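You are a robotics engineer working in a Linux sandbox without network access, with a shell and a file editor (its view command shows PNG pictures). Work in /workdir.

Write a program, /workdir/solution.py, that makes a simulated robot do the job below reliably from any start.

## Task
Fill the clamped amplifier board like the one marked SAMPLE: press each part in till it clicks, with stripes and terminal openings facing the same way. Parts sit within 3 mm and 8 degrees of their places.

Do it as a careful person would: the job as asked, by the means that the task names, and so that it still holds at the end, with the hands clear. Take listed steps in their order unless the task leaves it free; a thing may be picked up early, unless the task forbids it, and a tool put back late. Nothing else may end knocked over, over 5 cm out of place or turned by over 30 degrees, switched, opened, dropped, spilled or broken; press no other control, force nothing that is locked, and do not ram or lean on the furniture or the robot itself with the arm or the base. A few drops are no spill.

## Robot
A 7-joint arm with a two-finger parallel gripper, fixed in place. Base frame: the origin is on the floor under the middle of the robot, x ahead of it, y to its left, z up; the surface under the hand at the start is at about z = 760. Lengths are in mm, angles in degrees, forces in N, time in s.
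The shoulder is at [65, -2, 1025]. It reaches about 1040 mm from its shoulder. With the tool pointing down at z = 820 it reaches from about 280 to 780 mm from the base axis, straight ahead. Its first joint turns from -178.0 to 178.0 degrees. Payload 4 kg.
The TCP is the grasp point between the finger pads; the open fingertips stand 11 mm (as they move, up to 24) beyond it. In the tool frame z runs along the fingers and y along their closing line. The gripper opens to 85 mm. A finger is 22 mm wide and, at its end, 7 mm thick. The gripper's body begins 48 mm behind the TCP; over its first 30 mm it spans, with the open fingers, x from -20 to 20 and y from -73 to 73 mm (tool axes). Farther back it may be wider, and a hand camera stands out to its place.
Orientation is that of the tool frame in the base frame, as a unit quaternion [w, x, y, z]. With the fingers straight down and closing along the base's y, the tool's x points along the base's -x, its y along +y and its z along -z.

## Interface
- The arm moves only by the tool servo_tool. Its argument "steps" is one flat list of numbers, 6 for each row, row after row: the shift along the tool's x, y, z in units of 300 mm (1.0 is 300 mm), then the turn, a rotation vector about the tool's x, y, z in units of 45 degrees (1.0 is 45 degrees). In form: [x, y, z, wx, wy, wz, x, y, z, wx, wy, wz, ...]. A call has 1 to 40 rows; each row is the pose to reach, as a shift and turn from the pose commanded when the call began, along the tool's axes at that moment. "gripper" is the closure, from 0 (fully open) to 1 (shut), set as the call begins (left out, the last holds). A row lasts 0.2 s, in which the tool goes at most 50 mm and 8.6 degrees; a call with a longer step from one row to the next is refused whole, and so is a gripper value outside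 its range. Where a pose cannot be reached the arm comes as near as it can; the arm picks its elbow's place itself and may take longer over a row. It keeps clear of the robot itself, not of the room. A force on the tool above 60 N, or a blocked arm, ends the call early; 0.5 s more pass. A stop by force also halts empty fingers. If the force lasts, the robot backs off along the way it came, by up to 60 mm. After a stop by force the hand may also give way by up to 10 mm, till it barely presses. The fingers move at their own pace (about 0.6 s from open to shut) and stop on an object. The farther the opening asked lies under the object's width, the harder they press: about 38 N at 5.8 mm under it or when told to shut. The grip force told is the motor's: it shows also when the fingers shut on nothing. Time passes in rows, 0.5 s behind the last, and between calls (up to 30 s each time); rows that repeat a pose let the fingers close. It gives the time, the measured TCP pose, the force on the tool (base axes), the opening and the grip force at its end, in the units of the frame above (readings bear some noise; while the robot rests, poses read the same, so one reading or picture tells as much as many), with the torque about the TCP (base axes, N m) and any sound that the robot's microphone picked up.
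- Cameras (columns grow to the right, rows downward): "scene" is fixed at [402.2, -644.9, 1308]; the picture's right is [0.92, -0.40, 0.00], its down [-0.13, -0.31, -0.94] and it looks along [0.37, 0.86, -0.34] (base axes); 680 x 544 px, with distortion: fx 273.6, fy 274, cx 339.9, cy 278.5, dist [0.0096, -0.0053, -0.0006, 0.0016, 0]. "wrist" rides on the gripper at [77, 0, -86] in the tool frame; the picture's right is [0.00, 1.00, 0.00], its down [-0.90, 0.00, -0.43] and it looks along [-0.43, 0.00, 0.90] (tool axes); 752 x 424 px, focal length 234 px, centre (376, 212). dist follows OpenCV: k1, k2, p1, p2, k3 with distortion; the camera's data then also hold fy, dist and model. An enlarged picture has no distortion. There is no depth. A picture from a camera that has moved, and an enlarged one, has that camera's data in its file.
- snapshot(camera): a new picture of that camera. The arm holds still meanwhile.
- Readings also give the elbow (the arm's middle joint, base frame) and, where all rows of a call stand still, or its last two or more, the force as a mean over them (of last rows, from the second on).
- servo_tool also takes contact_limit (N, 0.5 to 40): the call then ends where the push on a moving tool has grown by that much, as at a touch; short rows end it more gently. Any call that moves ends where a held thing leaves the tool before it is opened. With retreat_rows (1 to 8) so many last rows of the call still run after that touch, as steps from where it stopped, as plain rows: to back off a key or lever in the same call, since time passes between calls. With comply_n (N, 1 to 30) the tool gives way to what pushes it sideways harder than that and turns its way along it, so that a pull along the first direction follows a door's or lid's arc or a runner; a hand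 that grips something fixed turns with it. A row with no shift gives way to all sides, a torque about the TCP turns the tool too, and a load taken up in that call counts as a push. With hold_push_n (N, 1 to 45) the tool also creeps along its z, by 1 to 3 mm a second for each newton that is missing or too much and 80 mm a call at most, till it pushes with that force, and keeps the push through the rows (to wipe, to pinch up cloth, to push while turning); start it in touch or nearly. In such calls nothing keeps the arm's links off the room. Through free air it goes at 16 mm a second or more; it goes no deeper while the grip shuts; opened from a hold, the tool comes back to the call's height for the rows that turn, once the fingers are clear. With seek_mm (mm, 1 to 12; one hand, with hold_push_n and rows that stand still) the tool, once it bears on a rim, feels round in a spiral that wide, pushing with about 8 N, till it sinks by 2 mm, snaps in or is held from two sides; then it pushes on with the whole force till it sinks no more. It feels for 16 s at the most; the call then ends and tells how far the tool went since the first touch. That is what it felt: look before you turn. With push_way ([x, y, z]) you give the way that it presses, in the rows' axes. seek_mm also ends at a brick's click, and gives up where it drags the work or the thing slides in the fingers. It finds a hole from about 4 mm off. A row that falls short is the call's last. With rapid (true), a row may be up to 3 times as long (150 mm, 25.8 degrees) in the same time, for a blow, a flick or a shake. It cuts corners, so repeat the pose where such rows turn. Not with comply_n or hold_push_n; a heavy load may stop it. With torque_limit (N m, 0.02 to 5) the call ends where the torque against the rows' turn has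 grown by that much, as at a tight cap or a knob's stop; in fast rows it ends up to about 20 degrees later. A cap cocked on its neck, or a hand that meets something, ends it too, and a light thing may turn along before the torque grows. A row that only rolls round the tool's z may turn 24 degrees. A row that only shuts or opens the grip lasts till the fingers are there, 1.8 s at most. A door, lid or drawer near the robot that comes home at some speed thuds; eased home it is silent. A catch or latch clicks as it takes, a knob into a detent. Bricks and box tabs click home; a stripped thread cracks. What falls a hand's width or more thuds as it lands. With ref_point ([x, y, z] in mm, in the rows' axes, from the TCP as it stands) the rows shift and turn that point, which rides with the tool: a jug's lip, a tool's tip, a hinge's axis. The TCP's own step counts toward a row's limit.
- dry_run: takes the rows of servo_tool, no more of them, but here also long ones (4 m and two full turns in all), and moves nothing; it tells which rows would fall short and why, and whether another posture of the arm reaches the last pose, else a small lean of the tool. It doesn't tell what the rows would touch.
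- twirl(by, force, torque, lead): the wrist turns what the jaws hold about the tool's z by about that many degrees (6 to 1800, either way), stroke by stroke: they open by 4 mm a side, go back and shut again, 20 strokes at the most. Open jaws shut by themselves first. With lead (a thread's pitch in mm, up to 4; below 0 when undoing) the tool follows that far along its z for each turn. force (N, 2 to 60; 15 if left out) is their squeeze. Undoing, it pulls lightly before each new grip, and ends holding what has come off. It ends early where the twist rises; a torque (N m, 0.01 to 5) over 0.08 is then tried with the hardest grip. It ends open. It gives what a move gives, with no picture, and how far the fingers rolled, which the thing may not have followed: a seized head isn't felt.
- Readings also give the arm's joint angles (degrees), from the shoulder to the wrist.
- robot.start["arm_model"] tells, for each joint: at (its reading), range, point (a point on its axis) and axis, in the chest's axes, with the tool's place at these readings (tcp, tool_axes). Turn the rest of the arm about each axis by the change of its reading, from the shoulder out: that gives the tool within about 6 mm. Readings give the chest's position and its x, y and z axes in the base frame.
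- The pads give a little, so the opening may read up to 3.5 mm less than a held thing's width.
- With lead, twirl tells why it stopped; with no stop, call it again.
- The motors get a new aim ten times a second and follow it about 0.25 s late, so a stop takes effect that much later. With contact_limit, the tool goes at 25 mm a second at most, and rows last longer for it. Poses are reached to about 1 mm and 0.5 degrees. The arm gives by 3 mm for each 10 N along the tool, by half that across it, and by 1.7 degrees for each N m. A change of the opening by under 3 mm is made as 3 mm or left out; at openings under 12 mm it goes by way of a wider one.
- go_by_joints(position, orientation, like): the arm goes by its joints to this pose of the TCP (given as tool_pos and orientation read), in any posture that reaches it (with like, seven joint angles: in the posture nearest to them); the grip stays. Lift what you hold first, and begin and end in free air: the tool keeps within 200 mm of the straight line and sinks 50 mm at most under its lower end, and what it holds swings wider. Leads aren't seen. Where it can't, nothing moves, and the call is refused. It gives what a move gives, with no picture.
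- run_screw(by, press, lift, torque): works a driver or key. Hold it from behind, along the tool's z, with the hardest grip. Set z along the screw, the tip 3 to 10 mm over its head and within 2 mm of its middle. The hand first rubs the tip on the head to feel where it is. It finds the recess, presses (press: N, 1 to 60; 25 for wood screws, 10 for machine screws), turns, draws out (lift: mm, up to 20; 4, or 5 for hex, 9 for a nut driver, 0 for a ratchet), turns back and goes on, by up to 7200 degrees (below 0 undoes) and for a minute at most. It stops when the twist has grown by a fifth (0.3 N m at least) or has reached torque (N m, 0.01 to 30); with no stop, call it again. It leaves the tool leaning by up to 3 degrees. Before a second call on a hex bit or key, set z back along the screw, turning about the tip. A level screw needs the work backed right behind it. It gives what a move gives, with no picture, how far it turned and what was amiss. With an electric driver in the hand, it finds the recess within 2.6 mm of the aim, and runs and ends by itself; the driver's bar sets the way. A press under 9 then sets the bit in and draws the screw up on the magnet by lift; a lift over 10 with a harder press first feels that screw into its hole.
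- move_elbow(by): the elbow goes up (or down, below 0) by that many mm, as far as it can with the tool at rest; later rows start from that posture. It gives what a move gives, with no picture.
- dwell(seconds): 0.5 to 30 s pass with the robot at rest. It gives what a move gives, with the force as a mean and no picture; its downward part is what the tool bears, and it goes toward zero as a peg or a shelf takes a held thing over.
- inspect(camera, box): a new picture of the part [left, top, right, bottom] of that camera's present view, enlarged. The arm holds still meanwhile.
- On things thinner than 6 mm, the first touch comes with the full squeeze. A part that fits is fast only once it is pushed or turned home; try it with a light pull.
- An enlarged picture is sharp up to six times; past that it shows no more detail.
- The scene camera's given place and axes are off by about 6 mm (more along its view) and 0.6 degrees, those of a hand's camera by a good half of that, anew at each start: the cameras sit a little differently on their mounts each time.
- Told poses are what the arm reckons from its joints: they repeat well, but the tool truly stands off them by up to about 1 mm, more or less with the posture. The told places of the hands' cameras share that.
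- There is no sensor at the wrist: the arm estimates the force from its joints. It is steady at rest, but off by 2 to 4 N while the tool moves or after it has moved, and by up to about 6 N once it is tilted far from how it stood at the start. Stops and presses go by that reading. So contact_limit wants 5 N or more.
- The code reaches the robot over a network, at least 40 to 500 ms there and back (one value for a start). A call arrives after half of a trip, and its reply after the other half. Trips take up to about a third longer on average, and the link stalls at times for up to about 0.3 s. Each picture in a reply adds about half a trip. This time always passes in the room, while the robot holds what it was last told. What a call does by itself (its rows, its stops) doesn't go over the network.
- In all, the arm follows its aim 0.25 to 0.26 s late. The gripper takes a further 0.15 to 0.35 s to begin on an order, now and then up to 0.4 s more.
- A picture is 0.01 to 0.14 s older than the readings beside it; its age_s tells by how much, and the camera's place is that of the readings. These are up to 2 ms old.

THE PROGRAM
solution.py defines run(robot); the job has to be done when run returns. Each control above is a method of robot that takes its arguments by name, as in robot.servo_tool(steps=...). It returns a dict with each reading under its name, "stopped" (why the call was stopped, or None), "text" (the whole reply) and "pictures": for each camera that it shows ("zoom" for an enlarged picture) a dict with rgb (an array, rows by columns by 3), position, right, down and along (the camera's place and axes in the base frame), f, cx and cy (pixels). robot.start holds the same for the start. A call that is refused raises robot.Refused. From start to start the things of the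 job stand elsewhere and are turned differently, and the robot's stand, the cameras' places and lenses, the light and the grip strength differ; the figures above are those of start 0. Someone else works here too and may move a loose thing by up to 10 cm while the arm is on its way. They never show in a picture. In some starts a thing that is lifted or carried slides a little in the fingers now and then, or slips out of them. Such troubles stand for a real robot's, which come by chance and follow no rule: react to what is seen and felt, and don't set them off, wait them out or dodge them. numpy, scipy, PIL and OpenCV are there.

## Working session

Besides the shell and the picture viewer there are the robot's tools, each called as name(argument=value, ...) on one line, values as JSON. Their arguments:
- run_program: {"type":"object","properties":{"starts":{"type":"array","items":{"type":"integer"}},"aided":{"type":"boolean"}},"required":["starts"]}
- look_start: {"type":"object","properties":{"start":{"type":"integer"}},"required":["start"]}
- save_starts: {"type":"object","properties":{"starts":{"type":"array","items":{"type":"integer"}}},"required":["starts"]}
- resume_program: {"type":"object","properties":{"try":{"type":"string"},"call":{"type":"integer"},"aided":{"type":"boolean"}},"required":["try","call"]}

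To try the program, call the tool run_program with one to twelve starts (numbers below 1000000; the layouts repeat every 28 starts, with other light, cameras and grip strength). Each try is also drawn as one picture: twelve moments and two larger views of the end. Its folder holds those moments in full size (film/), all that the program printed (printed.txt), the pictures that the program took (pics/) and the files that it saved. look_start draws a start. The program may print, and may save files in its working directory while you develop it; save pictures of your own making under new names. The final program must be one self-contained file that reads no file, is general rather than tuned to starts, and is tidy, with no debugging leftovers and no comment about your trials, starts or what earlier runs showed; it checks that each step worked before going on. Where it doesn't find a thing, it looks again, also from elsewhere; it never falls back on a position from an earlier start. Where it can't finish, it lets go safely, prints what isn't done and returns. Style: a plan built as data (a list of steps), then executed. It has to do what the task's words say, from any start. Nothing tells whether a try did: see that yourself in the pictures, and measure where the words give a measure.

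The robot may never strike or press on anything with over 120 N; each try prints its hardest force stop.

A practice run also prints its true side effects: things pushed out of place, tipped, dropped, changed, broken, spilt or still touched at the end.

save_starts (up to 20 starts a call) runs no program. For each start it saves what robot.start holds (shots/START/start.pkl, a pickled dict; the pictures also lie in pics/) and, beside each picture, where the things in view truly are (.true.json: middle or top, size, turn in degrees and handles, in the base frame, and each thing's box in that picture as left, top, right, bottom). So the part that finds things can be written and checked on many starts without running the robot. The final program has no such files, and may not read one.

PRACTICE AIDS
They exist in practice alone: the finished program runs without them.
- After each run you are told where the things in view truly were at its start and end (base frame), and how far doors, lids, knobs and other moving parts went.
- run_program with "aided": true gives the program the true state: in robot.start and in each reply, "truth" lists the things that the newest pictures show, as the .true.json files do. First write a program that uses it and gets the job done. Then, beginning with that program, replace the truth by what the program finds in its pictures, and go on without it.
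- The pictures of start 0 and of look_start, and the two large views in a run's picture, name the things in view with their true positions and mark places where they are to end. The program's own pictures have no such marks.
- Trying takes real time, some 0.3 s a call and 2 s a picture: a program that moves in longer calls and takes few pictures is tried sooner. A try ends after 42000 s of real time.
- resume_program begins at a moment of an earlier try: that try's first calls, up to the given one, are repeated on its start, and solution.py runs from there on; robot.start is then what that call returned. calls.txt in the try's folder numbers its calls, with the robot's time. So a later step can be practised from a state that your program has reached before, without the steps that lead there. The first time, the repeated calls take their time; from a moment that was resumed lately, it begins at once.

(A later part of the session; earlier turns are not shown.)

View /tmp/w18.png

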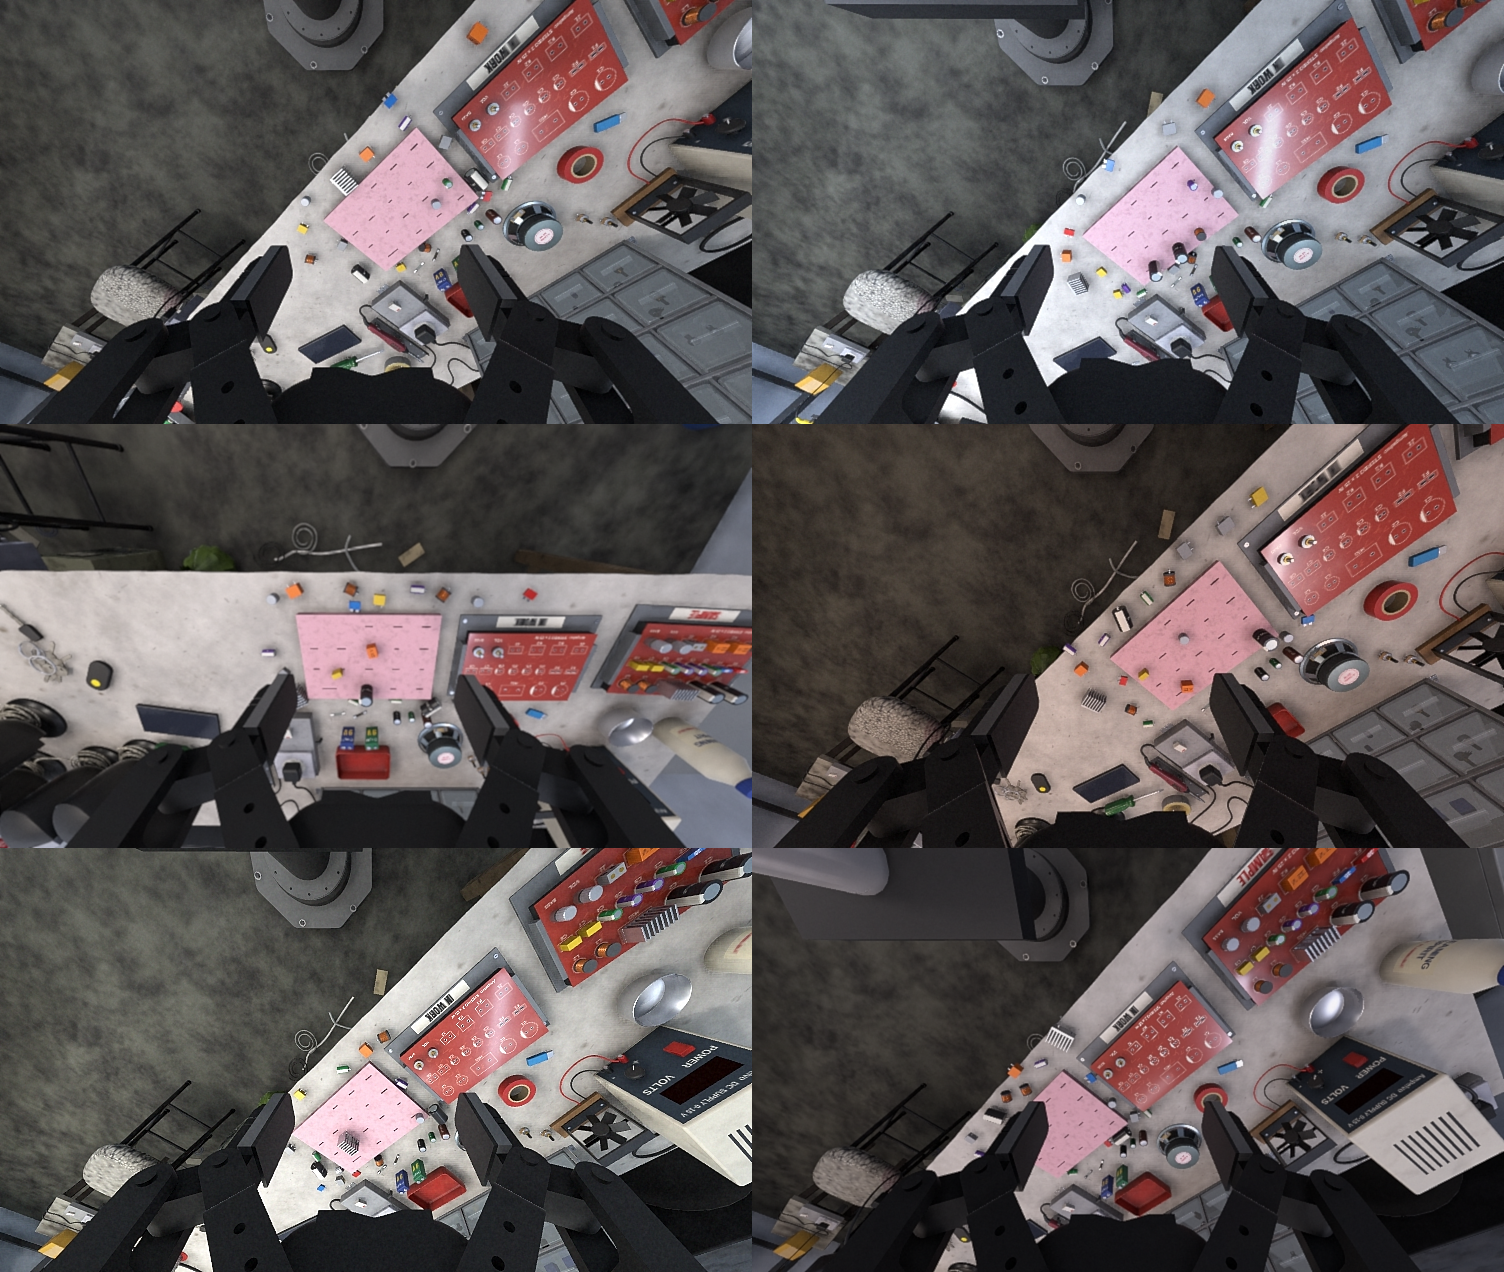

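```bash
cd /workdir; python3 -c "
import json
for s in (3,4,5,14,26):
    print(s)
    for x in json.load(open(f'shots/{s}/pics/000_scene.true.json'))['things']:
        x.pop('box',None); print('  ',x)
"
```

```text
3
   {'name': 'red plug fuse', 'centre': [675.0, 52.0, 763.0], 'size': [19.0, 5.0, 18.0], 'yaw': 88.0, 'tilt': 90, 'foot_top_z': [760.0, 765.0]}
   {'name': 'blue plug fuse', 'centre': [740.0, 67.0, 763.0], 'size': [19.0, 5.0, 18.0], 'yaw': 88.0, 'tilt': 90, 'foot_top_z': [760.0, 765.0]}
   {'name': 'yellow film capacitor', 'centre': [635.0, 19.0, 765.0], 'size': [18.0, 10.0, 21.0], 'yaw': 116.0, 'tilt': 90, 'foot_top_z': [760.0, 770.0]}
   {'name': 'yellow film capacitor', 'centre': [827.0, 130.0, 765.0], 'size': [18.0, 10.0, 21.0], 'yaw': 119.0, 'tilt': 90, 'foot_top_z': [760.0, 770.0]}
   {'name': 'grey terminal block', 'centre': [597.0, 63.0, 766.0], 'size': [20.0, 12.0, 21.0], 'yaw': 150.0, 'tilt': 90, 'foot_top_z': [760.0, 772.0]}
   {'name': 'grey terminal block', 'centre': [514.0, 177.0, 766.0], 'size': [20.0, 12.0, 21.0], 'yaw': -51.0, 'tilt': 90, 'foot_top_z': [760.0, 772.0]}
   {'name': 'orange relay', 'centre': [767.0, 110.0, 768.0], 'size': [20.0, 16.0, 22.0], 'yaw': -46.0, 'tilt': 90, 'foot_top_z': [760.0, 776.0]}
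   {'name': 'orange relay', 'centre': [490.0, 225.0, 779.0], 'size': [20.0, 16.0, 22.0], 'yaw': 71.0, 'tilt': 9, 'foot_top_z': [766.0, 792.0]}
   {'name': 'copper choke', 'centre': [548.0, 92.0, 769.0], 'size': [18.0, 18.0, 24.0], 'yaw': -53.0, 'tilt': 90, 'foot_top_z': [760.0, 778.0]}
   {'name': 'copper choke', 'centre': [721.0, 260.0, 769.0], 'size': [18.0, 18.0, 24.0], 'yaw': -36.0, 'tilt': 90, 'foot_top_z': [760.0, 778.0]}
   {'name': 'slim green capacitor', 'centre': [547.0, 297.0, 766.0], 'size': [13.0, 13.0, 26.0], 'yaw': 122.0, 'tilt': 90, 'foot_top_z': [759.0, 774.0]}
   {'name': 'slim green capacitor', 'centre': [761.0, 209.0, 771.0], 'size': [13.0, 13.0, 26.0], 'yaw': 23.0, 'tilt': 118, 'foot_top_z': [759.0, 784.0]}
   {'name': 'slim purple capacitor', 'centre': [583.0, 278.0, 782.0], 'size': [13.0, 13.0, 26.0], 'yaw': 137.0, 'tilt': 0, 'foot_top_z': [769.0, 795.0]}
   {'name': 'slim purple capacitor', 'centre': [745.0, -15.0, 766.0], 'size': [13.0, 13.0, 26.0], 'yaw': -21.0, 'tilt': 90, 'foot_top_z': [760.0, 773.0]}
   {'name': 'heat sink', 'centre': [787.0, 19.0, 771.0], 'size': [40.0, 22.0, 35.0], 'yaw': 156.0, 'tilt': 90, 'foot_top_z': [760.0, 782.0]}
   {'name': 'large black capacitor', 'centre': [456.0, 268.0, 777.0], 'size': [25.0, 25.0, 41.0], 'yaw': -144.0, 'tilt': 90, 'foot_top_z': [763.0, 792.0]}
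4
   {'name': 'red plug fuse', 'centre': [632.0, 123.0, 763.0], 'size': [19.0, 5.0, 18.0], 'yaw': 46.0, 'tilt': 90, 'foot_top_z': [760.0, 765.0]}
   {'name': 'blue plug fuse', 'centre': [501.0, 148.0, 763.0], 'size': [19.0, 5.0, 18.0], 'yaw': 123.0, 'tilt': 90, 'foot_top_z': [760.0, 765.0]}
   {'name': 'yellow film capacitor', 'centre': [535.0, 116.0, 765.0], 'size': [18.0, 10.0, 21.0], 'yaw': -161.0, 'tilt': 90, 'foot_top_z': [760.0, 770.0]}
   {'name': 'yellow film capacitor', 'centre': [424.0, 209.0, 765.0], 'size': [18.0, 10.0, 21.0], 'yaw': -74.0, 'tilt': 90, 'foot_top_z': [760.0, 770.0]}
   {'name': 'grey terminal block', 'centre': [439.0, 251.0, 766.0], 'size': [20.0, 12.0, 21.0], 'yaw': -106.0, 'tilt': 90, 'foot_top_z': [760.0, 772.0]}
   {'name': 'grey terminal block', 'centre': [681.0, 95.0, 766.0], 'size': [20.0, 12.0, 21.0], 'yaw': -98.0, 'tilt': 90, 'foot_top_z': [760.0, 772.0]}
   {'name': 'orange relay', 'centre': [465.0, 171.0, 768.0], 'size': [20.0, 16.0, 22.0], 'yaw': 156.0, 'tilt': 90, 'foot_top_z': [760.0, 776.0]}
   {'name': 'orange relay', 'centre': [440.0, 339.0, 768.0], 'size': [20.0, 16.0, 22.0], 'yaw': -73.0, 'tilt': 90, 'foot_top_z': [760.0, 776.0]}
   {'name': 'copper choke', 'centre': [653.0, 322.0, 769.0], 'size': [18.0, 18.0, 24.0], 'yaw': 154.0, 'tilt': 90, 'foot_top_z': [760.0, 778.0]}
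   {'name': 'copper choke', 'centre': [479.0, 266.0, 781.0], 'size': [18.0, 18.0, 24.0], 'yaw': -131.0, 'tilt': 0, 'foot_top_z': [768.0, 793.0]}
   {'name': 'slim green capacitor', 'centre': [378.0, 286.0, 766.0], 'size': [13.0, 13.0, 26.0], 'yaw': 163.0, 'tilt': 90, 'foot_top_z': [760.0, 773.0]}
   {'name': 'slim green capacitor', 'centre': [681.0, 179.0, 766.0], 'size': [13.0, 13.0, 26.0], 'yaw': -158.0, 'tilt': 90, 'foot_top_z': [760.0, 773.0]}
   {'name': 'slim purple capacitor', 'centre': [613.0, 71.0, 766.0], 'size': [13.0, 13.0, 26.0], 'yaw': -36.0, 'tilt': 90, 'foot_top_z': [760.0, 773.0]}
   {'name': 'slim purple capacitor', 'centre': [606.0, 376.0, 766.0], 'size': [13.0, 13.0, 26.0], 'yaw': 13.0, 'tilt': 90, 'foot_top_z': [760.0, 773.0]}
   {'name': 'heat sink', 'centre': [730.0, 237.0, 771.0], 'size': [40.0, 22.0, 35.0], 'yaw': -39.0, 'tilt': 90, 'foot_top_z': [760.0, 782.0]}
   {'name': 'large black capacitor', 'centre': [539.0, 383.0, 789.0], 'size': [25.0, 25.0, 41.0], 'yaw': -45.0, 'tilt': 0, 'foot_top_z': [768.0, 809.0]}
5
   {'name': 'red plug fuse', 'centre': [565.0, 157.0, 763.0], 'size': [19.0, 5.0, 18.0], 'yaw': -66.0, 'tilt': 90, 'foot_top_z': [760.0, 765.0]}
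   {'name': 'blue plug fuse', 'centre': [609.0, 108.0, 763.0], 'size': [19.0, 5.0, 18.0], 'yaw': 72.0, 'tilt': 90, 'foot_top_z': [760.0, 765.0]}
   {'name': 'yellow film capacitor', 'centre': [750.0, 113.0, 765.0], 'size': [18.0, 10.0, 21.0], 'yaw': -116.0, 'tilt': 90, 'foot_top_z': [760.0, 770.0]}
   {'name': 'yellow film capacitor', 'centre': [675.0, 249.0, 779.0], 'size': [18.0, 10.0, 21.0], 'yaw': -134.0, 'tilt': 0, 'foot_top_z': [769.0, 790.0]}
   {'name': 'grey terminal block', 'centre': [858.0, 164.0, 766.0], 'size': [20.0, 12.0, 21.0], 'yaw': -140.0, 'tilt': 90, 'foot_top_z': [760.0, 772.0]}
   {'name': 'grey terminal block', 'centre': [632.0, 418.0, 766.0], 'size': [20.0, 12.0, 21.0], 'yaw': -73.0, 'tilt': 90, 'foot_top_z': [760.0, 772.0]}
   {'name': 'orange relay', 'centre': [545.0, 211.0, 768.0], 'size': [20.0, 16.0, 22.0], 'yaw': -125.0, 'tilt': 90, 'foot_top_z': [760.0, 776.0]}
   {'name': 'orange relay', 'centre': [468.0, 238.0, 768.0], 'size': [20.0, 16.0, 22.0], 'yaw': -22.0, 'tilt': 90, 'foot_top_z': [760.0, 776.0]}
   {'name': 'copper choke', 'centre': [666.0, 380.0, 769.0], 'size': [18.0, 18.0, 24.0], 'yaw': 38.0, 'tilt': 90, 'foot_top_z': [757.0, 781.0]}
   {'name': 'copper choke', 'centre': [743.0, 38.0, 769.0], 'size': [18.0, 18.0, 24.0], 'yaw': -108.0, 'tilt': 90, 'foot_top_z': [760.0, 778.0]}
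   {'name': 'slim green capacitor', 'centre': [505.0, 270.0, 766.0], 'size': [13.0, 13.0, 26.0], 'yaw': 21.0, 'tilt': 90, 'foot_top_z': [760.0, 773.0]}
   {'name': 'slim green capacitor', 'centre': [685.0, 130.0, 782.0], 'size': [13.0, 13.0, 26.0], 'yaw': 45.0, 'tilt': 0, 'foot_top_z': [769.0, 795.0]}
   {'name': 'slim purple capacitor', 'centre': [693.0, 57.0, 766.0], 'size': [13.0, 13.0, 26.0], 'yaw': 145.0, 'tilt': 90, 'foot_top_z': [760.0, 773.0]}
   {'name': 'slim purple capacitor', 'centre': [713.0, 340.0, 766.0], 'size': [13.0, 13.0, 26.0], 'yaw': 26.0, 'tilt': 90, 'foot_top_z': [760.0, 773.0]}
   {'name': 'heat sink', 'centre': [548.0, 314.0, 776.0], 'size': [40.0, 22.0, 35.0], 'yaw': -139.0, 'tilt': 25, 'foot_top_z': [755.0, 796.0]}
   {'name': 'large black capacitor', 'centre': [474.0, 314.0, 777.0], 'size': [25.0, 25.0, 41.0], 'yaw': -174.0, 'tilt': 89, 'foot_top_z': [762.0, 792.0]}
14
   {'name': 'red plug fuse', 'centre': [436.0, 415.0, 763.0], 'size': [19.0, 5.0, 18.0], 'yaw': -35.0, 'tilt': 90, 'foot_top_z': [760.0, 765.0]}
   {'name': 'blue plug fuse', 'centre': [346.0, 426.0, 769.0], 'size': [19.0, 5.0, 18.0], 'yaw': -65.0, 'tilt': 180, 'foot_top_z': [760.0, 778.0]}
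   {'name': 'yellow film capacitor', 'centre': [656.0, 390.0, 765.0], 'size': [18.0, 10.0, 21.0], 'yaw': -29.0, 'tilt': 90, 'foot_top_z': [760.0, 770.0]}
   {'name': 'yellow film capacitor', 'centre': [604.0, 145.0, 765.0], 'size': [18.0, 10.0, 21.0], 'yaw': -51.0, 'tilt': 90, 'foot_top_z': [760.0, 770.0]}
   {'name': 'grey terminal block', 'centre': [508.0, 199.0, 766.0], 'size': [20.0, 12.0, 21.0], 'yaw': 5.0, 'tilt': 90, 'foot_top_z': [760.0, 772.0]}
   {'name': 'grey terminal block', 'centre': [546.0, 155.0, 766.0], 'size': [20.0, 12.0, 21.0], 'yaw': -28.0, 'tilt': 90, 'foot_top_z': [760.0, 772.0]}
   {'name': 'orange relay', 'centre': [427.0, 308.0, 768.0], 'size': [20.0, 16.0, 22.0], 'yaw': 68.0, 'tilt': 90, 'foot_top_z': [760.0, 776.0]}
   {'name': 'orange relay', 'centre': [554.0, 204.0, 768.0], 'size': [20.0, 16.0, 22.0], 'yaw': 111.0, 'tilt': 90, 'foot_top_z': [760.0, 776.0]}
   {'name': 'copper choke', 'centre': [717.0, 225.0, 769.0], 'size': [18.0, 18.0, 24.0], 'yaw': 17.0, 'tilt': 90, 'foot_top_z': [760.0, 778.0]}
   {'name': 'copper choke', 'centre': [591.0, 478.0, 769.0], 'size': [18.0, 18.0, 24.0], 'yaw': 55.0, 'tilt': 90, 'foot_top_z': [757.0, 782.0]}
   {'name': 'slim green capacitor', 'centre': [482.0, 239.0, 766.0], 'size': [13.0, 13.0, 26.0], 'yaw': -39.0, 'tilt': 90, 'foot_top_z': [760.0, 773.0]}
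   {'name': 'slim green capacitor', 'centre': [407.0, 356.0, 766.0], 'size': [13.0, 13.0, 26.0], 'yaw': -84.0, 'tilt': 90, 'foot_top_z': [760.0, 773.0]}
   {'name': 'slim purple capacitor', 'centre': [492.0, 332.0, 782.0], 'size': [13.0, 13.0, 26.0], 'yaw': 130.0, 'tilt': 0, 'foot_top_z': [769.0, 795.0]}
   {'name': 'slim purple capacitor', 'centre': [731.0, 298.0, 766.0], 'size': [13.0, 13.0, 26.0], 'yaw': -46.0, 'tilt': 90, 'foot_top_z': [760.0, 773.0]}
   {'name': 'heat sink', 'centre': [692.0, 357.0, 772.0], 'size': [40.0, 22.0, 35.0], 'yaw': 131.0, 'tilt': 95, 'foot_top_z': [760.0, 785.0]}
   {'name': 'large black capacitor', 'centre': [489.0, 468.0, 772.0], 'size': [25.0, 25.0, 41.0], 'yaw': -137.0, 'tilt': 90, 'foot_top_z': [760.0, 785.0]}
26
   {'name': 'red plug fuse', 'centre': [781.0, 202.0, 763.0], 'size': [19.0, 5.0, 18.0], 'yaw': -108.0, 'tilt': 90, 'foot_top_z': [760.0, 765.0]}
   {'name': 'blue plug fuse', 'centre': [404.0, 257.0, 763.0], 'size': [19.0, 5.0, 18.0], 'yaw': 149.0, 'tilt': 90, 'foot_top_z': [760.0, 765.0]}
   {'name': 'yellow film capacitor', 'centre': [460.0, 221.0, 765.0], 'size': [18.0, 10.0, 21.0], 'yaw': -10.0, 'tilt': 90, 'foot_top_z': [760.0, 770.0]}
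   {'name': 'yellow film capacitor', 'centre': [491.0, 147.0, 765.0], 'size': [18.0, 10.0, 21.0], 'yaw': 27.0, 'tilt': 90, 'foot_top_z': [760.0, 770.0]}
   {'name': 'grey terminal block', 'centre': [735.0, 158.0, 766.0], 'size': [20.0, 12.0, 21.0], 'yaw': -73.0, 'tilt': 90, 'foot_top_z': [760.0, 772.0]}
   {'name': 'grey terminal block', 'centre': [584.0, 82.0, 766.0], 'size': [20.0, 12.0, 21.0], 'yaw': 142.0, 'tilt': 90, 'foot_top_z': [760.0, 772.0]}
   {'name': 'orange relay', 'centre': [307.0, 345.0, 768.0], 'size': [20.0, 16.0, 22.0], 'yaw': 117.0, 'tilt': 90, 'foot_top_z': [760.0, 776.0]}
   {'name': 'orange relay', 'centre': [631.0, 34.0, 768.0], 'size': [20.0, 16.0, 22.0], 'yaw': -28.0, 'tilt': 90, 'foot_top_z': [760.0, 776.0]}
   {'name': 'copper choke', 'centre': [465.0, 306.0, 771.0], 'size': [18.0, 18.0, 24.0], 'yaw': -7.0, 'tilt': 72, 'foot_top_z': [757.0, 784.0]}
   {'name': 'copper choke', 'centre': [365.0, 294.0, 769.0], 'size': [18.0, 18.0, 24.0], 'yaw': -180.0, 'tilt': 90, 'foot_top_z': [760.0, 778.0]}
   {'name': 'slim green capacitor', 'centre': [564.0, 479.0, 767.0], 'size': [13.0, 13.0, 26.0], 'yaw': 44.0, 'tilt': 90, 'foot_top_z': [760.0, 773.0]}
   {'name': 'slim green capacitor', 'centre': [686.0, 122.0, 766.0], 'size': [13.0, 13.0, 26.0], 'yaw': -155.0, 'tilt': 90, 'foot_top_z': [760.0, 773.0]}
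   {'name': 'slim purple capacitor', 'centre': [516.0, 341.0, 766.0], 'size': [13.0, 13.0, 26.0], 'yaw': -35.0, 'tilt': 90, 'foot_top_z': [757.0, 775.0]}
   {'name': 'slim purple capacitor', 'centre': [526.0, 137.0, 766.0], 'size': [13.0, 13.0, 26.0], 'yaw': 20.0, 'tilt': 90, 'foot_top_z': [760.0, 773.0]}
   {'name': 'heat sink', 'centre': [693.0, 271.0, 786.0], 'size': [40.0, 22.0, 35.0], 'yaw': 45.0, 'tilt': 1, 'foot_top_z': [769.0, 804.0]}
   {'name': 'large black capacitor', 'centre': [543.0, 375.0, 773.0], 'size': [25.0, 25.0, 41.0], 'yaw': -45.0, 'tilt': 90, 'foot_top_z': [756.0, 789.0]}
```

```bash
mkdir -p /workdir/dev; cd /workdir; cat > dev/lib0.py <<'EOF'
import numpy as np, cv2, pickle, time
from scipy.spatial.transform import Rotation as Rot

def q2R(q): return Rot.from_quat([q[1],q[2],q[3],q[0]]).as_matrix()
def R2q(R):
    x,y,z,w=Rot.from_matrix(R).as_quat(); return [w,x,y,z]
def Rz(a): return Rot.from_euler('z',a,degrees=True).as_matrix()
def Ry(a): return Rot.from_euler('y',a,degrees=True).as_matrix()
def Rx(a): return Rot.from_euler('x',a,degrees=True).as_matrix()
DOWN=np.diag([-1.,1.,-1.])
CAM=np.array([77.,0,-86])
class Arm:
    def __init__(s,robot):
        s.r=robot; s.last=robot.start
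        s.p=np.array(robot.start['tool_pos'],float); s.R=q2R(robot.start['orientation'])
    def sync(s):
        s.p=np.array(s.last['tool_pos'],float); s.R=q2R(s.last['orientation'])
    def go(s,p,R,step=45,astep=8,**kw):
        p=np.array(p,float)
        d=s.R.T@(p-s.p); w=Rot.from_matrix(s.R.T@R).as_rotvec(degrees=True)
        n=int(max(1,np.ceil(np.linalg.norm(d)/step),np.ceil(np.linalg.norm(w)/astep)))
        rows=[np.r_[d*k/n/300,w*k/n/45] for k in range(1,n+1)]
        s.last=s.r.servo_tool(steps=[float(x) for x in np.concatenate(rows)],**kw)
        s.p=p;s.R=R
        e=np.array(s.last['tool_pos'])-p
        print('go',p.round(1),'err',e.round(1),'aerr',Rot.from_matrix(R.T@q2R(s.last['orientation'])).as_rotvec(degrees=True).round(2),s.last['stopped'],s.last['joint angles'], list(s.last['pictures']))
        return s.last
EOF
cat > dev/ex1.py <<'EOF'
def run(robot):
    a=Arm(robot)
    out=[]
    def shot(box=None):
        r=robot.snapshot(camera='wrist') if box is None else robot.inspect(camera='wrist',box=box)
        for k,p in r['pictures'].items(): print(k,p['rgb'].shape,p['f'],p['cx'],p['cy'],r['time_s'])
        out.append(r)
    def look(target,dist,yaw,tilt=25.5):
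        R=Rz(yaw)@Ry(tilt)@DOWN
        al=R@np.array([-0.43,0,0.903])
        c=np.array(target)-al*dist
        a.go(c-R@CAM,R)
    # start 0
    print(robot.start['text'])
    look([170,480,775],230,40); shot(); print(a.last['text'])
    shot([251,60,501,240])
    shot([126,0,626,280])
    shot([313,177,438,247])
    look([360,330,775],230,40); shot(); shot([220,100,530,270])
    look([520,150,775],250,40); shot(); shot([126,0,626,280]); shot([251,60,501,240])
    pickle.dump(out,open('out.pkl','wb'))
EOF
python3 - <<'EOF'
import json,numpy as np
c=json.load(open('/workdir/start0/pics/000_wrist.json'))
def ray(u,v,z):
    d=np.array(c['along'])+np.array(c['right'])*(u-376)/c['f']+np.array(c['down'])*(v-212)/c['f']
    p=np.array(c['position']); return p+d*(z-p[2])/d[2]
for u,v in [(475,110),(360,235),(290,300)]: print(ray(u,v,770))
EOF
```

```text
[167.31810226 554.54576867 770.        ]
[397.48471664 366.94255011 770.        ]
[573.82824792 199.5448353  770.        ]
```

```bash
cd /workdir; sed -i 's/\[170,480,775\]/[167,554,775]/; s/\[360,330,775\]/[397,367,775]/; s/\[520,150,775\]/[574,200,775]/; s/,40)/,48)/g' dev/ex1.py; cat dev/lib0.py dev/ex1.py > solution.py
```

```text
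(no output)
```

run_program(starts=[0], aided=true)

```text
start 0: the program crashed; ended at 3 s after 2 calls; force stops 0; side effects: none; picture: runs/004_start0/film.png
truly, at the start (base frame, mm): red plug fuse middle [477.0, 108.0, 763.0], turned 71.0 degrees; blue plug fuse middle [560.0, 38.0, 763.0], turned -37.0 degrees; yellow film capacitor middle [570.0, 2.0, 765.0], turned -20.0 degrees; yellow film capacitor middle [624.0, 283.0, 765.0], turned 42.0 degrees; grey terminal block middle [576.0, 326.0, 766.0], turned 21.0 degrees; grey terminal block middle [517.0, 58.0, 766.0], turned 167.0 degrees; orange relay middle [692.0, 70.0, 768.0], turned -157.0 degrees; orange relay middle [765.0, 136.0, 768.0], turned 28.0 degrees; copper choke middle [783.0, 66.0, 769.0], turned 125.0 degrees; copper choke middle [391.0, 221.0, 769.0], turned -158.0 degrees; slim green capacitor middle [452.0, 203.0, 766.0], turned 113.0 degrees; slim green capacitor middle [693.0, -37.0, 766.0], turned -77.0 degrees; slim purple capacitor middle [726.0, 180.0, 766.0], turned 111.0 degrees; slim purple capacitor middle [428.0, 195.0, 766.0], turned -45.0 degrees; heat sink middle [627.0, -25.0, 771.0], turned 90.0 degrees; large black capacitor middle [699.0, 247.0, 773.0], turned 52.0 degrees
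truly, at the end (base frame, mm): red plug fuse middle [477.0, 108.0, 763.0], turned 71.0 degrees; blue plug fuse middle [560.0, 38.0, 763.0], turned -37.0 degrees; yellow film capacitor middle [570.0, 2.0, 765.0], turned -20.0 degrees; grey terminal block middle [517.0, 58.0, 766.0], turned 167.0 degrees; orange relay middle [692.0, 70.0, 768.0], turned -157.0 degrees; orange relay middle [765.0, 136.0, 768.0], turned 28.0 degrees; copper choke middle [783.0, 66.0, 769.0], turned 125.0 degrees; copper choke middle [391.0, 221.0, 769.0], turned -158.0 degrees; slim green capacitor middle [452.0, 203.0, 766.0], turned 113.0 degrees; slim green capacitor middle [693.0, -37.0, 766.0], turned -77.0 degrees; slim purple capacitor middle [428.0, 195.0, 766.0], turned -45.0 degrees; heat sink middle [627.0, -25.0, 771.0], turned 90.0 degrees; large black capacitor middle [699.0, 247.0, 773.0], turned 52.0 degrees; large black capacitor middle [720.0, 12.0, 772.0], turned -62.0 degrees; ribbed silver knob middle [489.0, 126.0, 768.0], turned 133.0 degrees; ribbed silver knob middle [732.0, 114.0, 767.0], turned -47.0 degrees
time_s: 0.0
tool_pos: [230.7, 398.6, 1086.6]
orientation: [0.001, -0.002, 1.0, 0.0]
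force: [0.0, 0.0, 0.0]
torque: [0.0, 0.0, 0.0]
opening: 85.2
grasp_force: 0.0
joint angles: [64.5, 16.7, -3.0, 79.1, 0.9, 84.1, 112.7]
elbow: [117.1, 106.9, 1428.1]
chest position: [-0.0, -0.1, 1024.9]
chest axes: [[1.0, 0.0004, 0.0], [-0.0004, 1.0, 0.0], [0.0, 0.0, 1.0]]
go [188.8 578.2 894.3] err [-0.4 -0.1  0.7] aerr [ 0.06 -0.05 -0.02] None [70.2, 71.2, -14.6, 17.3, 1.7, 114.5, 150.7] []
Traceback (most recent call last):
  File "solution.py", line 42, in run
    look([167,554,775],230,48); shot(); print(a.last['text'])
                                ~~~~^^
  File "solution.py", line 33, in shot
    for k,p in r['pictures'].items(): print(k,p['rgb'].shape,p['f'],p['cx'],p['cy'],r['time_s'])
                                                                                    ~^^^^^^^^^^
KeyError: 'time_s'
```

```bash
cd /workdir; sed -i "s/,r\['time_s'\])/,r.get('time_s'),list(r))/" dev/ex1.py; cat dev/lib0.py dev/ex1.py > solution.py
```

```text
(no output)
```

run_program(starts=[0], aided=true)

```text
start 0: the program ran to its end; ended at 10 s after 12 calls; force stops 0; side effects: none; picture: runs/005_start0/film.png
truly, at the start (base frame, mm): red plug fuse middle [477.0, 108.0, 763.0], turned 71.0 degrees; blue plug fuse middle [560.0, 38.0, 763.0], turned -37.0 degrees; yellow film capacitor middle [570.0, 2.0, 765.0], turned -20.0 degrees; yellow film capacitor middle [624.0, 283.0, 765.0], turned 42.0 degrees; grey terminal block middle [576.0, 326.0, 766.0], turned 21.0 degrees; grey terminal block middle [517.0, 58.0, 766.0], turned 167.0 degrees; orange relay middle [692.0, 70.0, 768.0], turned -157.0 degrees; orange relay middle [765.0, 136.0, 768.0], turned 28.0 degrees; copper choke middle [783.0, 66.0, 769.0], turned 125.0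 degrees; copper choke middle [391.0, 221.0, 769.0], turned -158.0 degrees; slim green capacitor middle [452.0, 203.0, 766.0], turned 113.0 degrees; slim green capacitor middle [693.0, -37.0, 766.0], turned -77.0 degrees; slim purple capacitor middle [726.0, 180.0, 766.0], turned 111.0 degrees; slim purple capacitor middle [428.0, 195.0, 766.0], turned -45.0 degrees; heat sink middle [627.0, -25.0, 771.0], turned 90.0 degrees; large black capacitor middle [699.0, 247.0, 773.0], turned 52.0 degrees
truly, at the end (base frame, mm): red plug fuse middle [477.0, 108.0, 763.0], turned 71.0 degrees; blue plug fuse middle [560.0, 38.0, 763.0], turned -37.0 degrees; yellow film capacitor middle [570.0, 2.0, 765.0], turned -20.0 degrees; yellow film capacitor middle [624.0, 283.0, 765.0], turned 42.0 degrees; grey terminal block middle [576.0, 326.0, 766.0], turned 21.0 degrees; grey terminal block middle [517.0, 58.0, 766.0], turned 167.0 degrees; orange relay middle [692.0, 70.0, 768.0], turned -157.0 degrees; orange relay middle [765.0, 136.0, 768.0], turned 28.0 degrees; copper choke middle [783.0, 66.0, 769.0], turned 125.0 degrees; copper choke middle [391.0, 221.0, 769.0], turned -158.0 degrees; slim green capacitor middle [452.0, 203.0, 766.0], turned 113.0 degrees; slim green capacitor middle [693.0, -37.0, 766.0], turned -77.0 degrees; slim purple capacitor middle [726.0, 180.0, 766.0], turned 111.0 degrees; slim purple capacitor middle [428.0, 195.0, 766.0], turned -45.0 degrees; heat sink middle [627.0, -25.0, 771.0], turned 90.0 degrees; large black capacitor middle [699.0, 247.0, 773.0], turned 52.0 degrees
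time_s: 0.0
tool_pos: [230.7, 398.6, 1086.6]
orientation: [0.001, -0.002, 1.0, 0.0]
force: [0.0, 0.0, 0.0]
torque: [0.0, 0.0, 0.0]
opening: 85.2
grasp_force: 0.0
joint angles: [64.5, 16.7, -3.0, 79.1, 0.9, 84.1, 112.7]
elbow: [117.1, 106.9, 1428.1]
chest position: [-0.0, -0.1, 1024.9]
chest axes: [[1.0, 0.0004, 0.0], [-0.0004, 1.0, 0.0], [0.0, 0.0, 1.0]]
go [188.8 578.2 894.3] err [-0.  -0.1  0. ] aerr [-0.07 -0.01 -0.15] None [70.2, 71.4, -14.7, 17.2, 1.6, 114.6, 150.8] []
wrist (424, 752, 3) 233.9 376.0 212.0 None ['stopped', 'text', 'taken', 'truth', 'pictures']
time_s: 2.3
tool_pos: [188.8, 578.1, 894.3]
orientation: [-0.202, -0.398, 0.891, -0.089]
force: [0.1, 0.2, 0.5]
torque: [0.07, -0.08, 0.1]
opening: 85.2
grasp_force: 0.0
joint angles: [70.2, 71.4, -14.7, 17.2, 1.6, 114.6, 150.8]
elbow: [200.0, 373.1, 1161.0]
joints allow a turn about the tool's z of: [330.0, -20.0]
chest position: [-0.0, -0.1, 1024.9]
chest axes: [[1.0, 0.0, 0.0], [0.0, 1.0, 0.0], [0.0, 0.0, 1.0]]
zoom (424, 752, 3) 550.9 376.0 358.0 None ['stopped', 'text', '2.36 times; it has an f, cx and cy of its own', 'truth', 'pictures']
zoom (424, 752, 3) 351.7 376.0 318.8 None ['stopped', 'text', '1.50 times; it has an f, cx and cy of its own', 'truth', 'pictures']
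zoom (424, 752, 3) 1406.9 379.0 212.0 None ['stopped', 'text', '6.01 times; it has an f, cx and cy of its own', 'truth', 'pictures']
go [418.8 391.2 894.3] err [ 0.6 -0.9 -0.3] aerr [-0.13  0.1  -0.06] None [43.3, 59.1, -12.1, 44.6, 8.6, 102.6, 176.0] []
wrist (424, 752, 3) 233.9 376.0 212.0 None ['stopped', 'text', 'taken', 'truth', 'pictures']
zoom (424, 752, 3) 567.3 378.4 277.5 None ['stopped', 'text', '2.43 times; it has an f, cx and cy of its own', 'truth', 'pictures']
go [595.8 224.3 914.3] err [-59.1  53.5  -7.2] aerr [ 0.07 -0.17  0.14] None [20.0, 70.7, -65.3, 35.7, 57.3, 117.5, 175.3] []
wrist (424, 752, 3) 233.9 376.0 212.0 None ['stopped', 'text', 'taken', 'truth', 'pictures']
zoom (424, 752, 3) 351.7 376.0 318.8 None ['stopped', 'text', '1.50 times; it has an f, cx and cy of its own', 'truth', 'pictures']
zoom (424, 752, 3) 550.9 376.0 358.0 None ['stopped', 'text', '2.36 times; it has an f, cx and cy of its own', 'truth', 'pictures']
```

View /tmp/m.png

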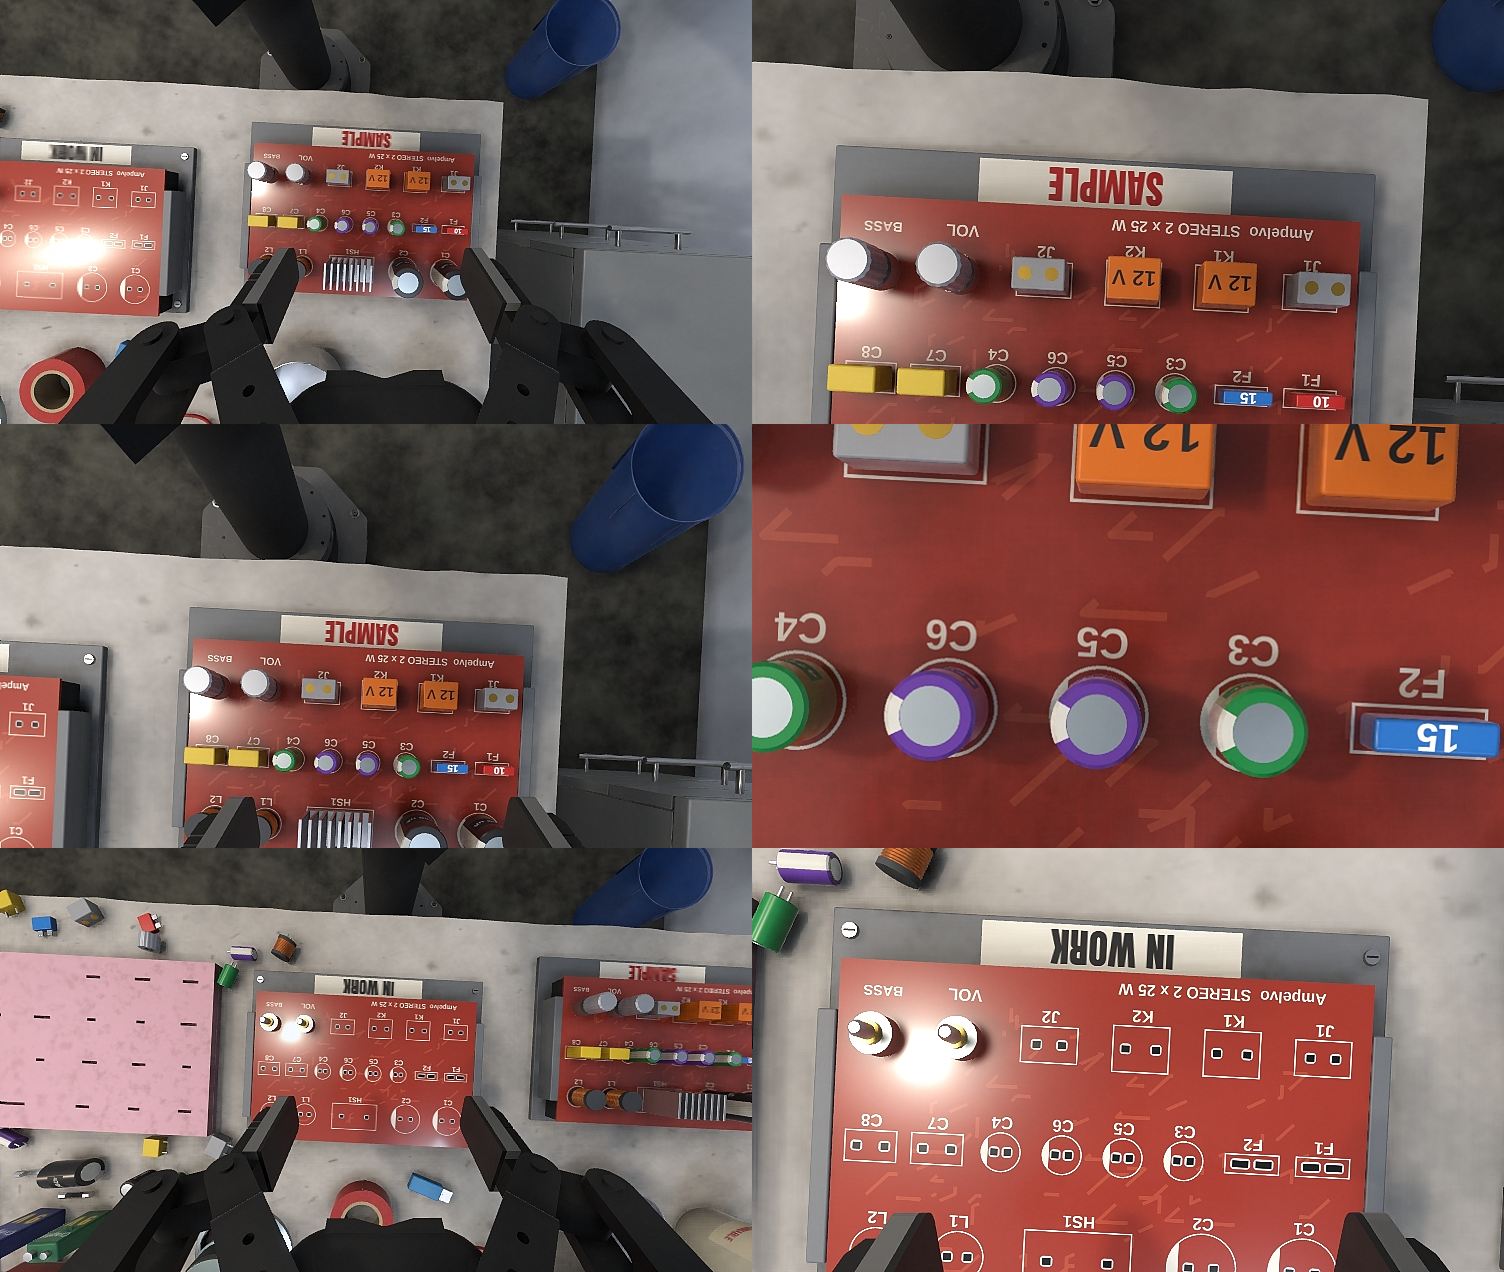

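```bash
cd /workdir; python3 dev/mont.py /tmp/m.png 2 1 $(ls runs/005_start0/pics/*.png | tail -3) runs/003_start4/pics/000_wrist.png
```

```text
(no output)
```

View /tmp/m.png

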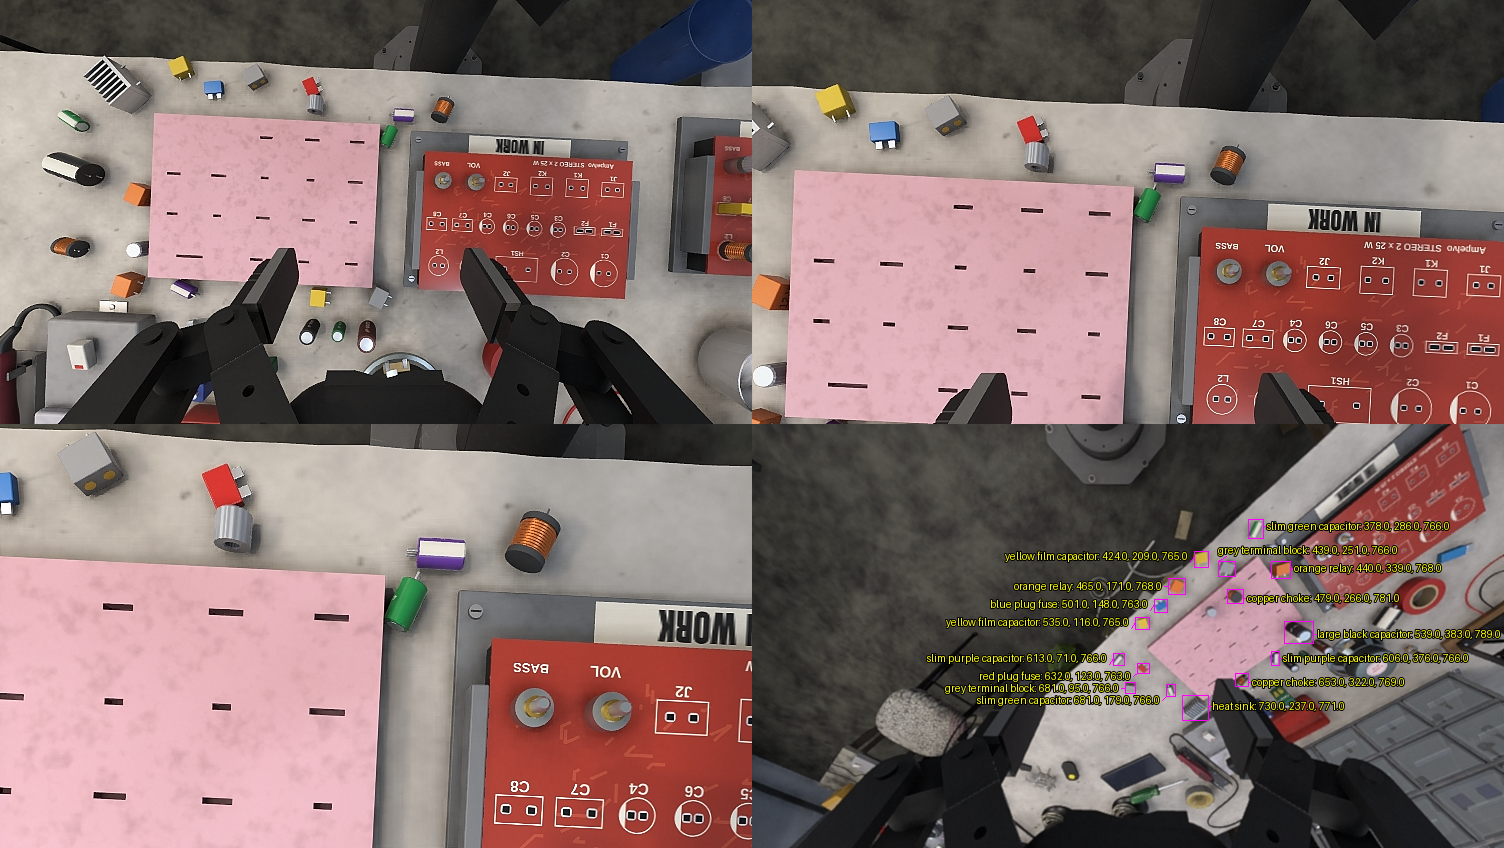

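View /workdir/runs/005_start0/film.png

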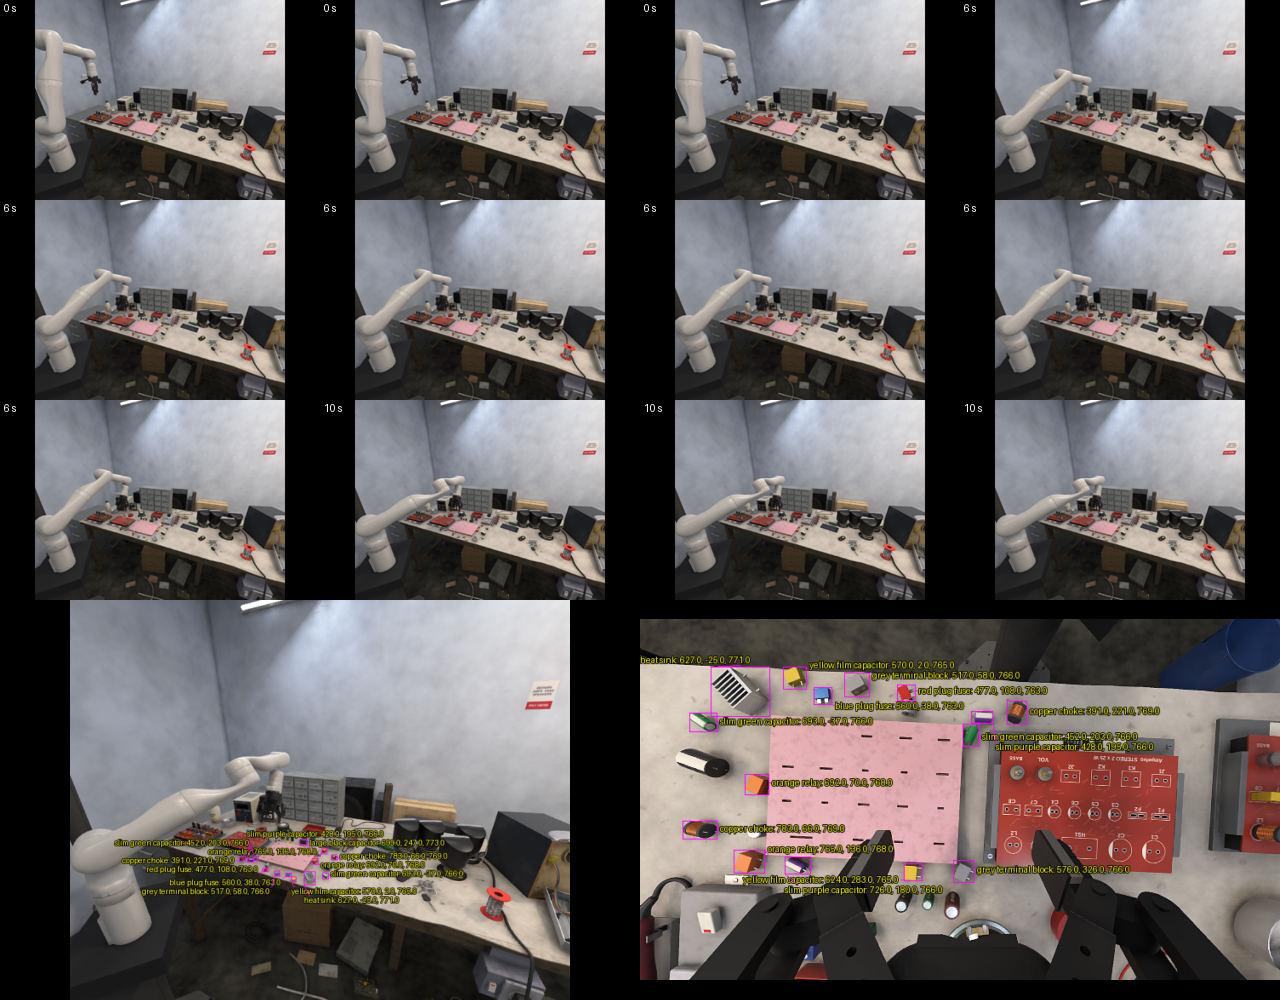

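```bash
cd /workdir
cat > dev/ex2.py <<'EOF'
def run(robot):
    a=Arm(robot)
    sc=robot.start['pictures']['scene']
    print({k:v for k,v in sc.items() if k!='rgb'})
    out=[]
    def shot():
        r=robot.inspect(camera='scene',box=[340-130,278-104,340+130,278+104]); out.append((a.last,r))
    c=sc['position']+sc['along']*330
    right=sc['right']
    y0=np.degrees(np.arctan2(right[1],right[0]))
    print(c,y0)
    p=c-np.array([0,0,80])
    for dy,g in ((0,0),(0,0.75),(90,0.75),(90,0),(90,1),(90,0.5)):
        a.go(p,Rz(y0+dy)@DOWN,gripper=g); a.last=robot.dwell(seconds=0.6); print(a.last['opening']); shot()
    pickle.dump(out,open('out.pkl','wb'))
EOF
cat dev/lib0.py dev/ex2.py > solution.py
```

```text
(no output)
```

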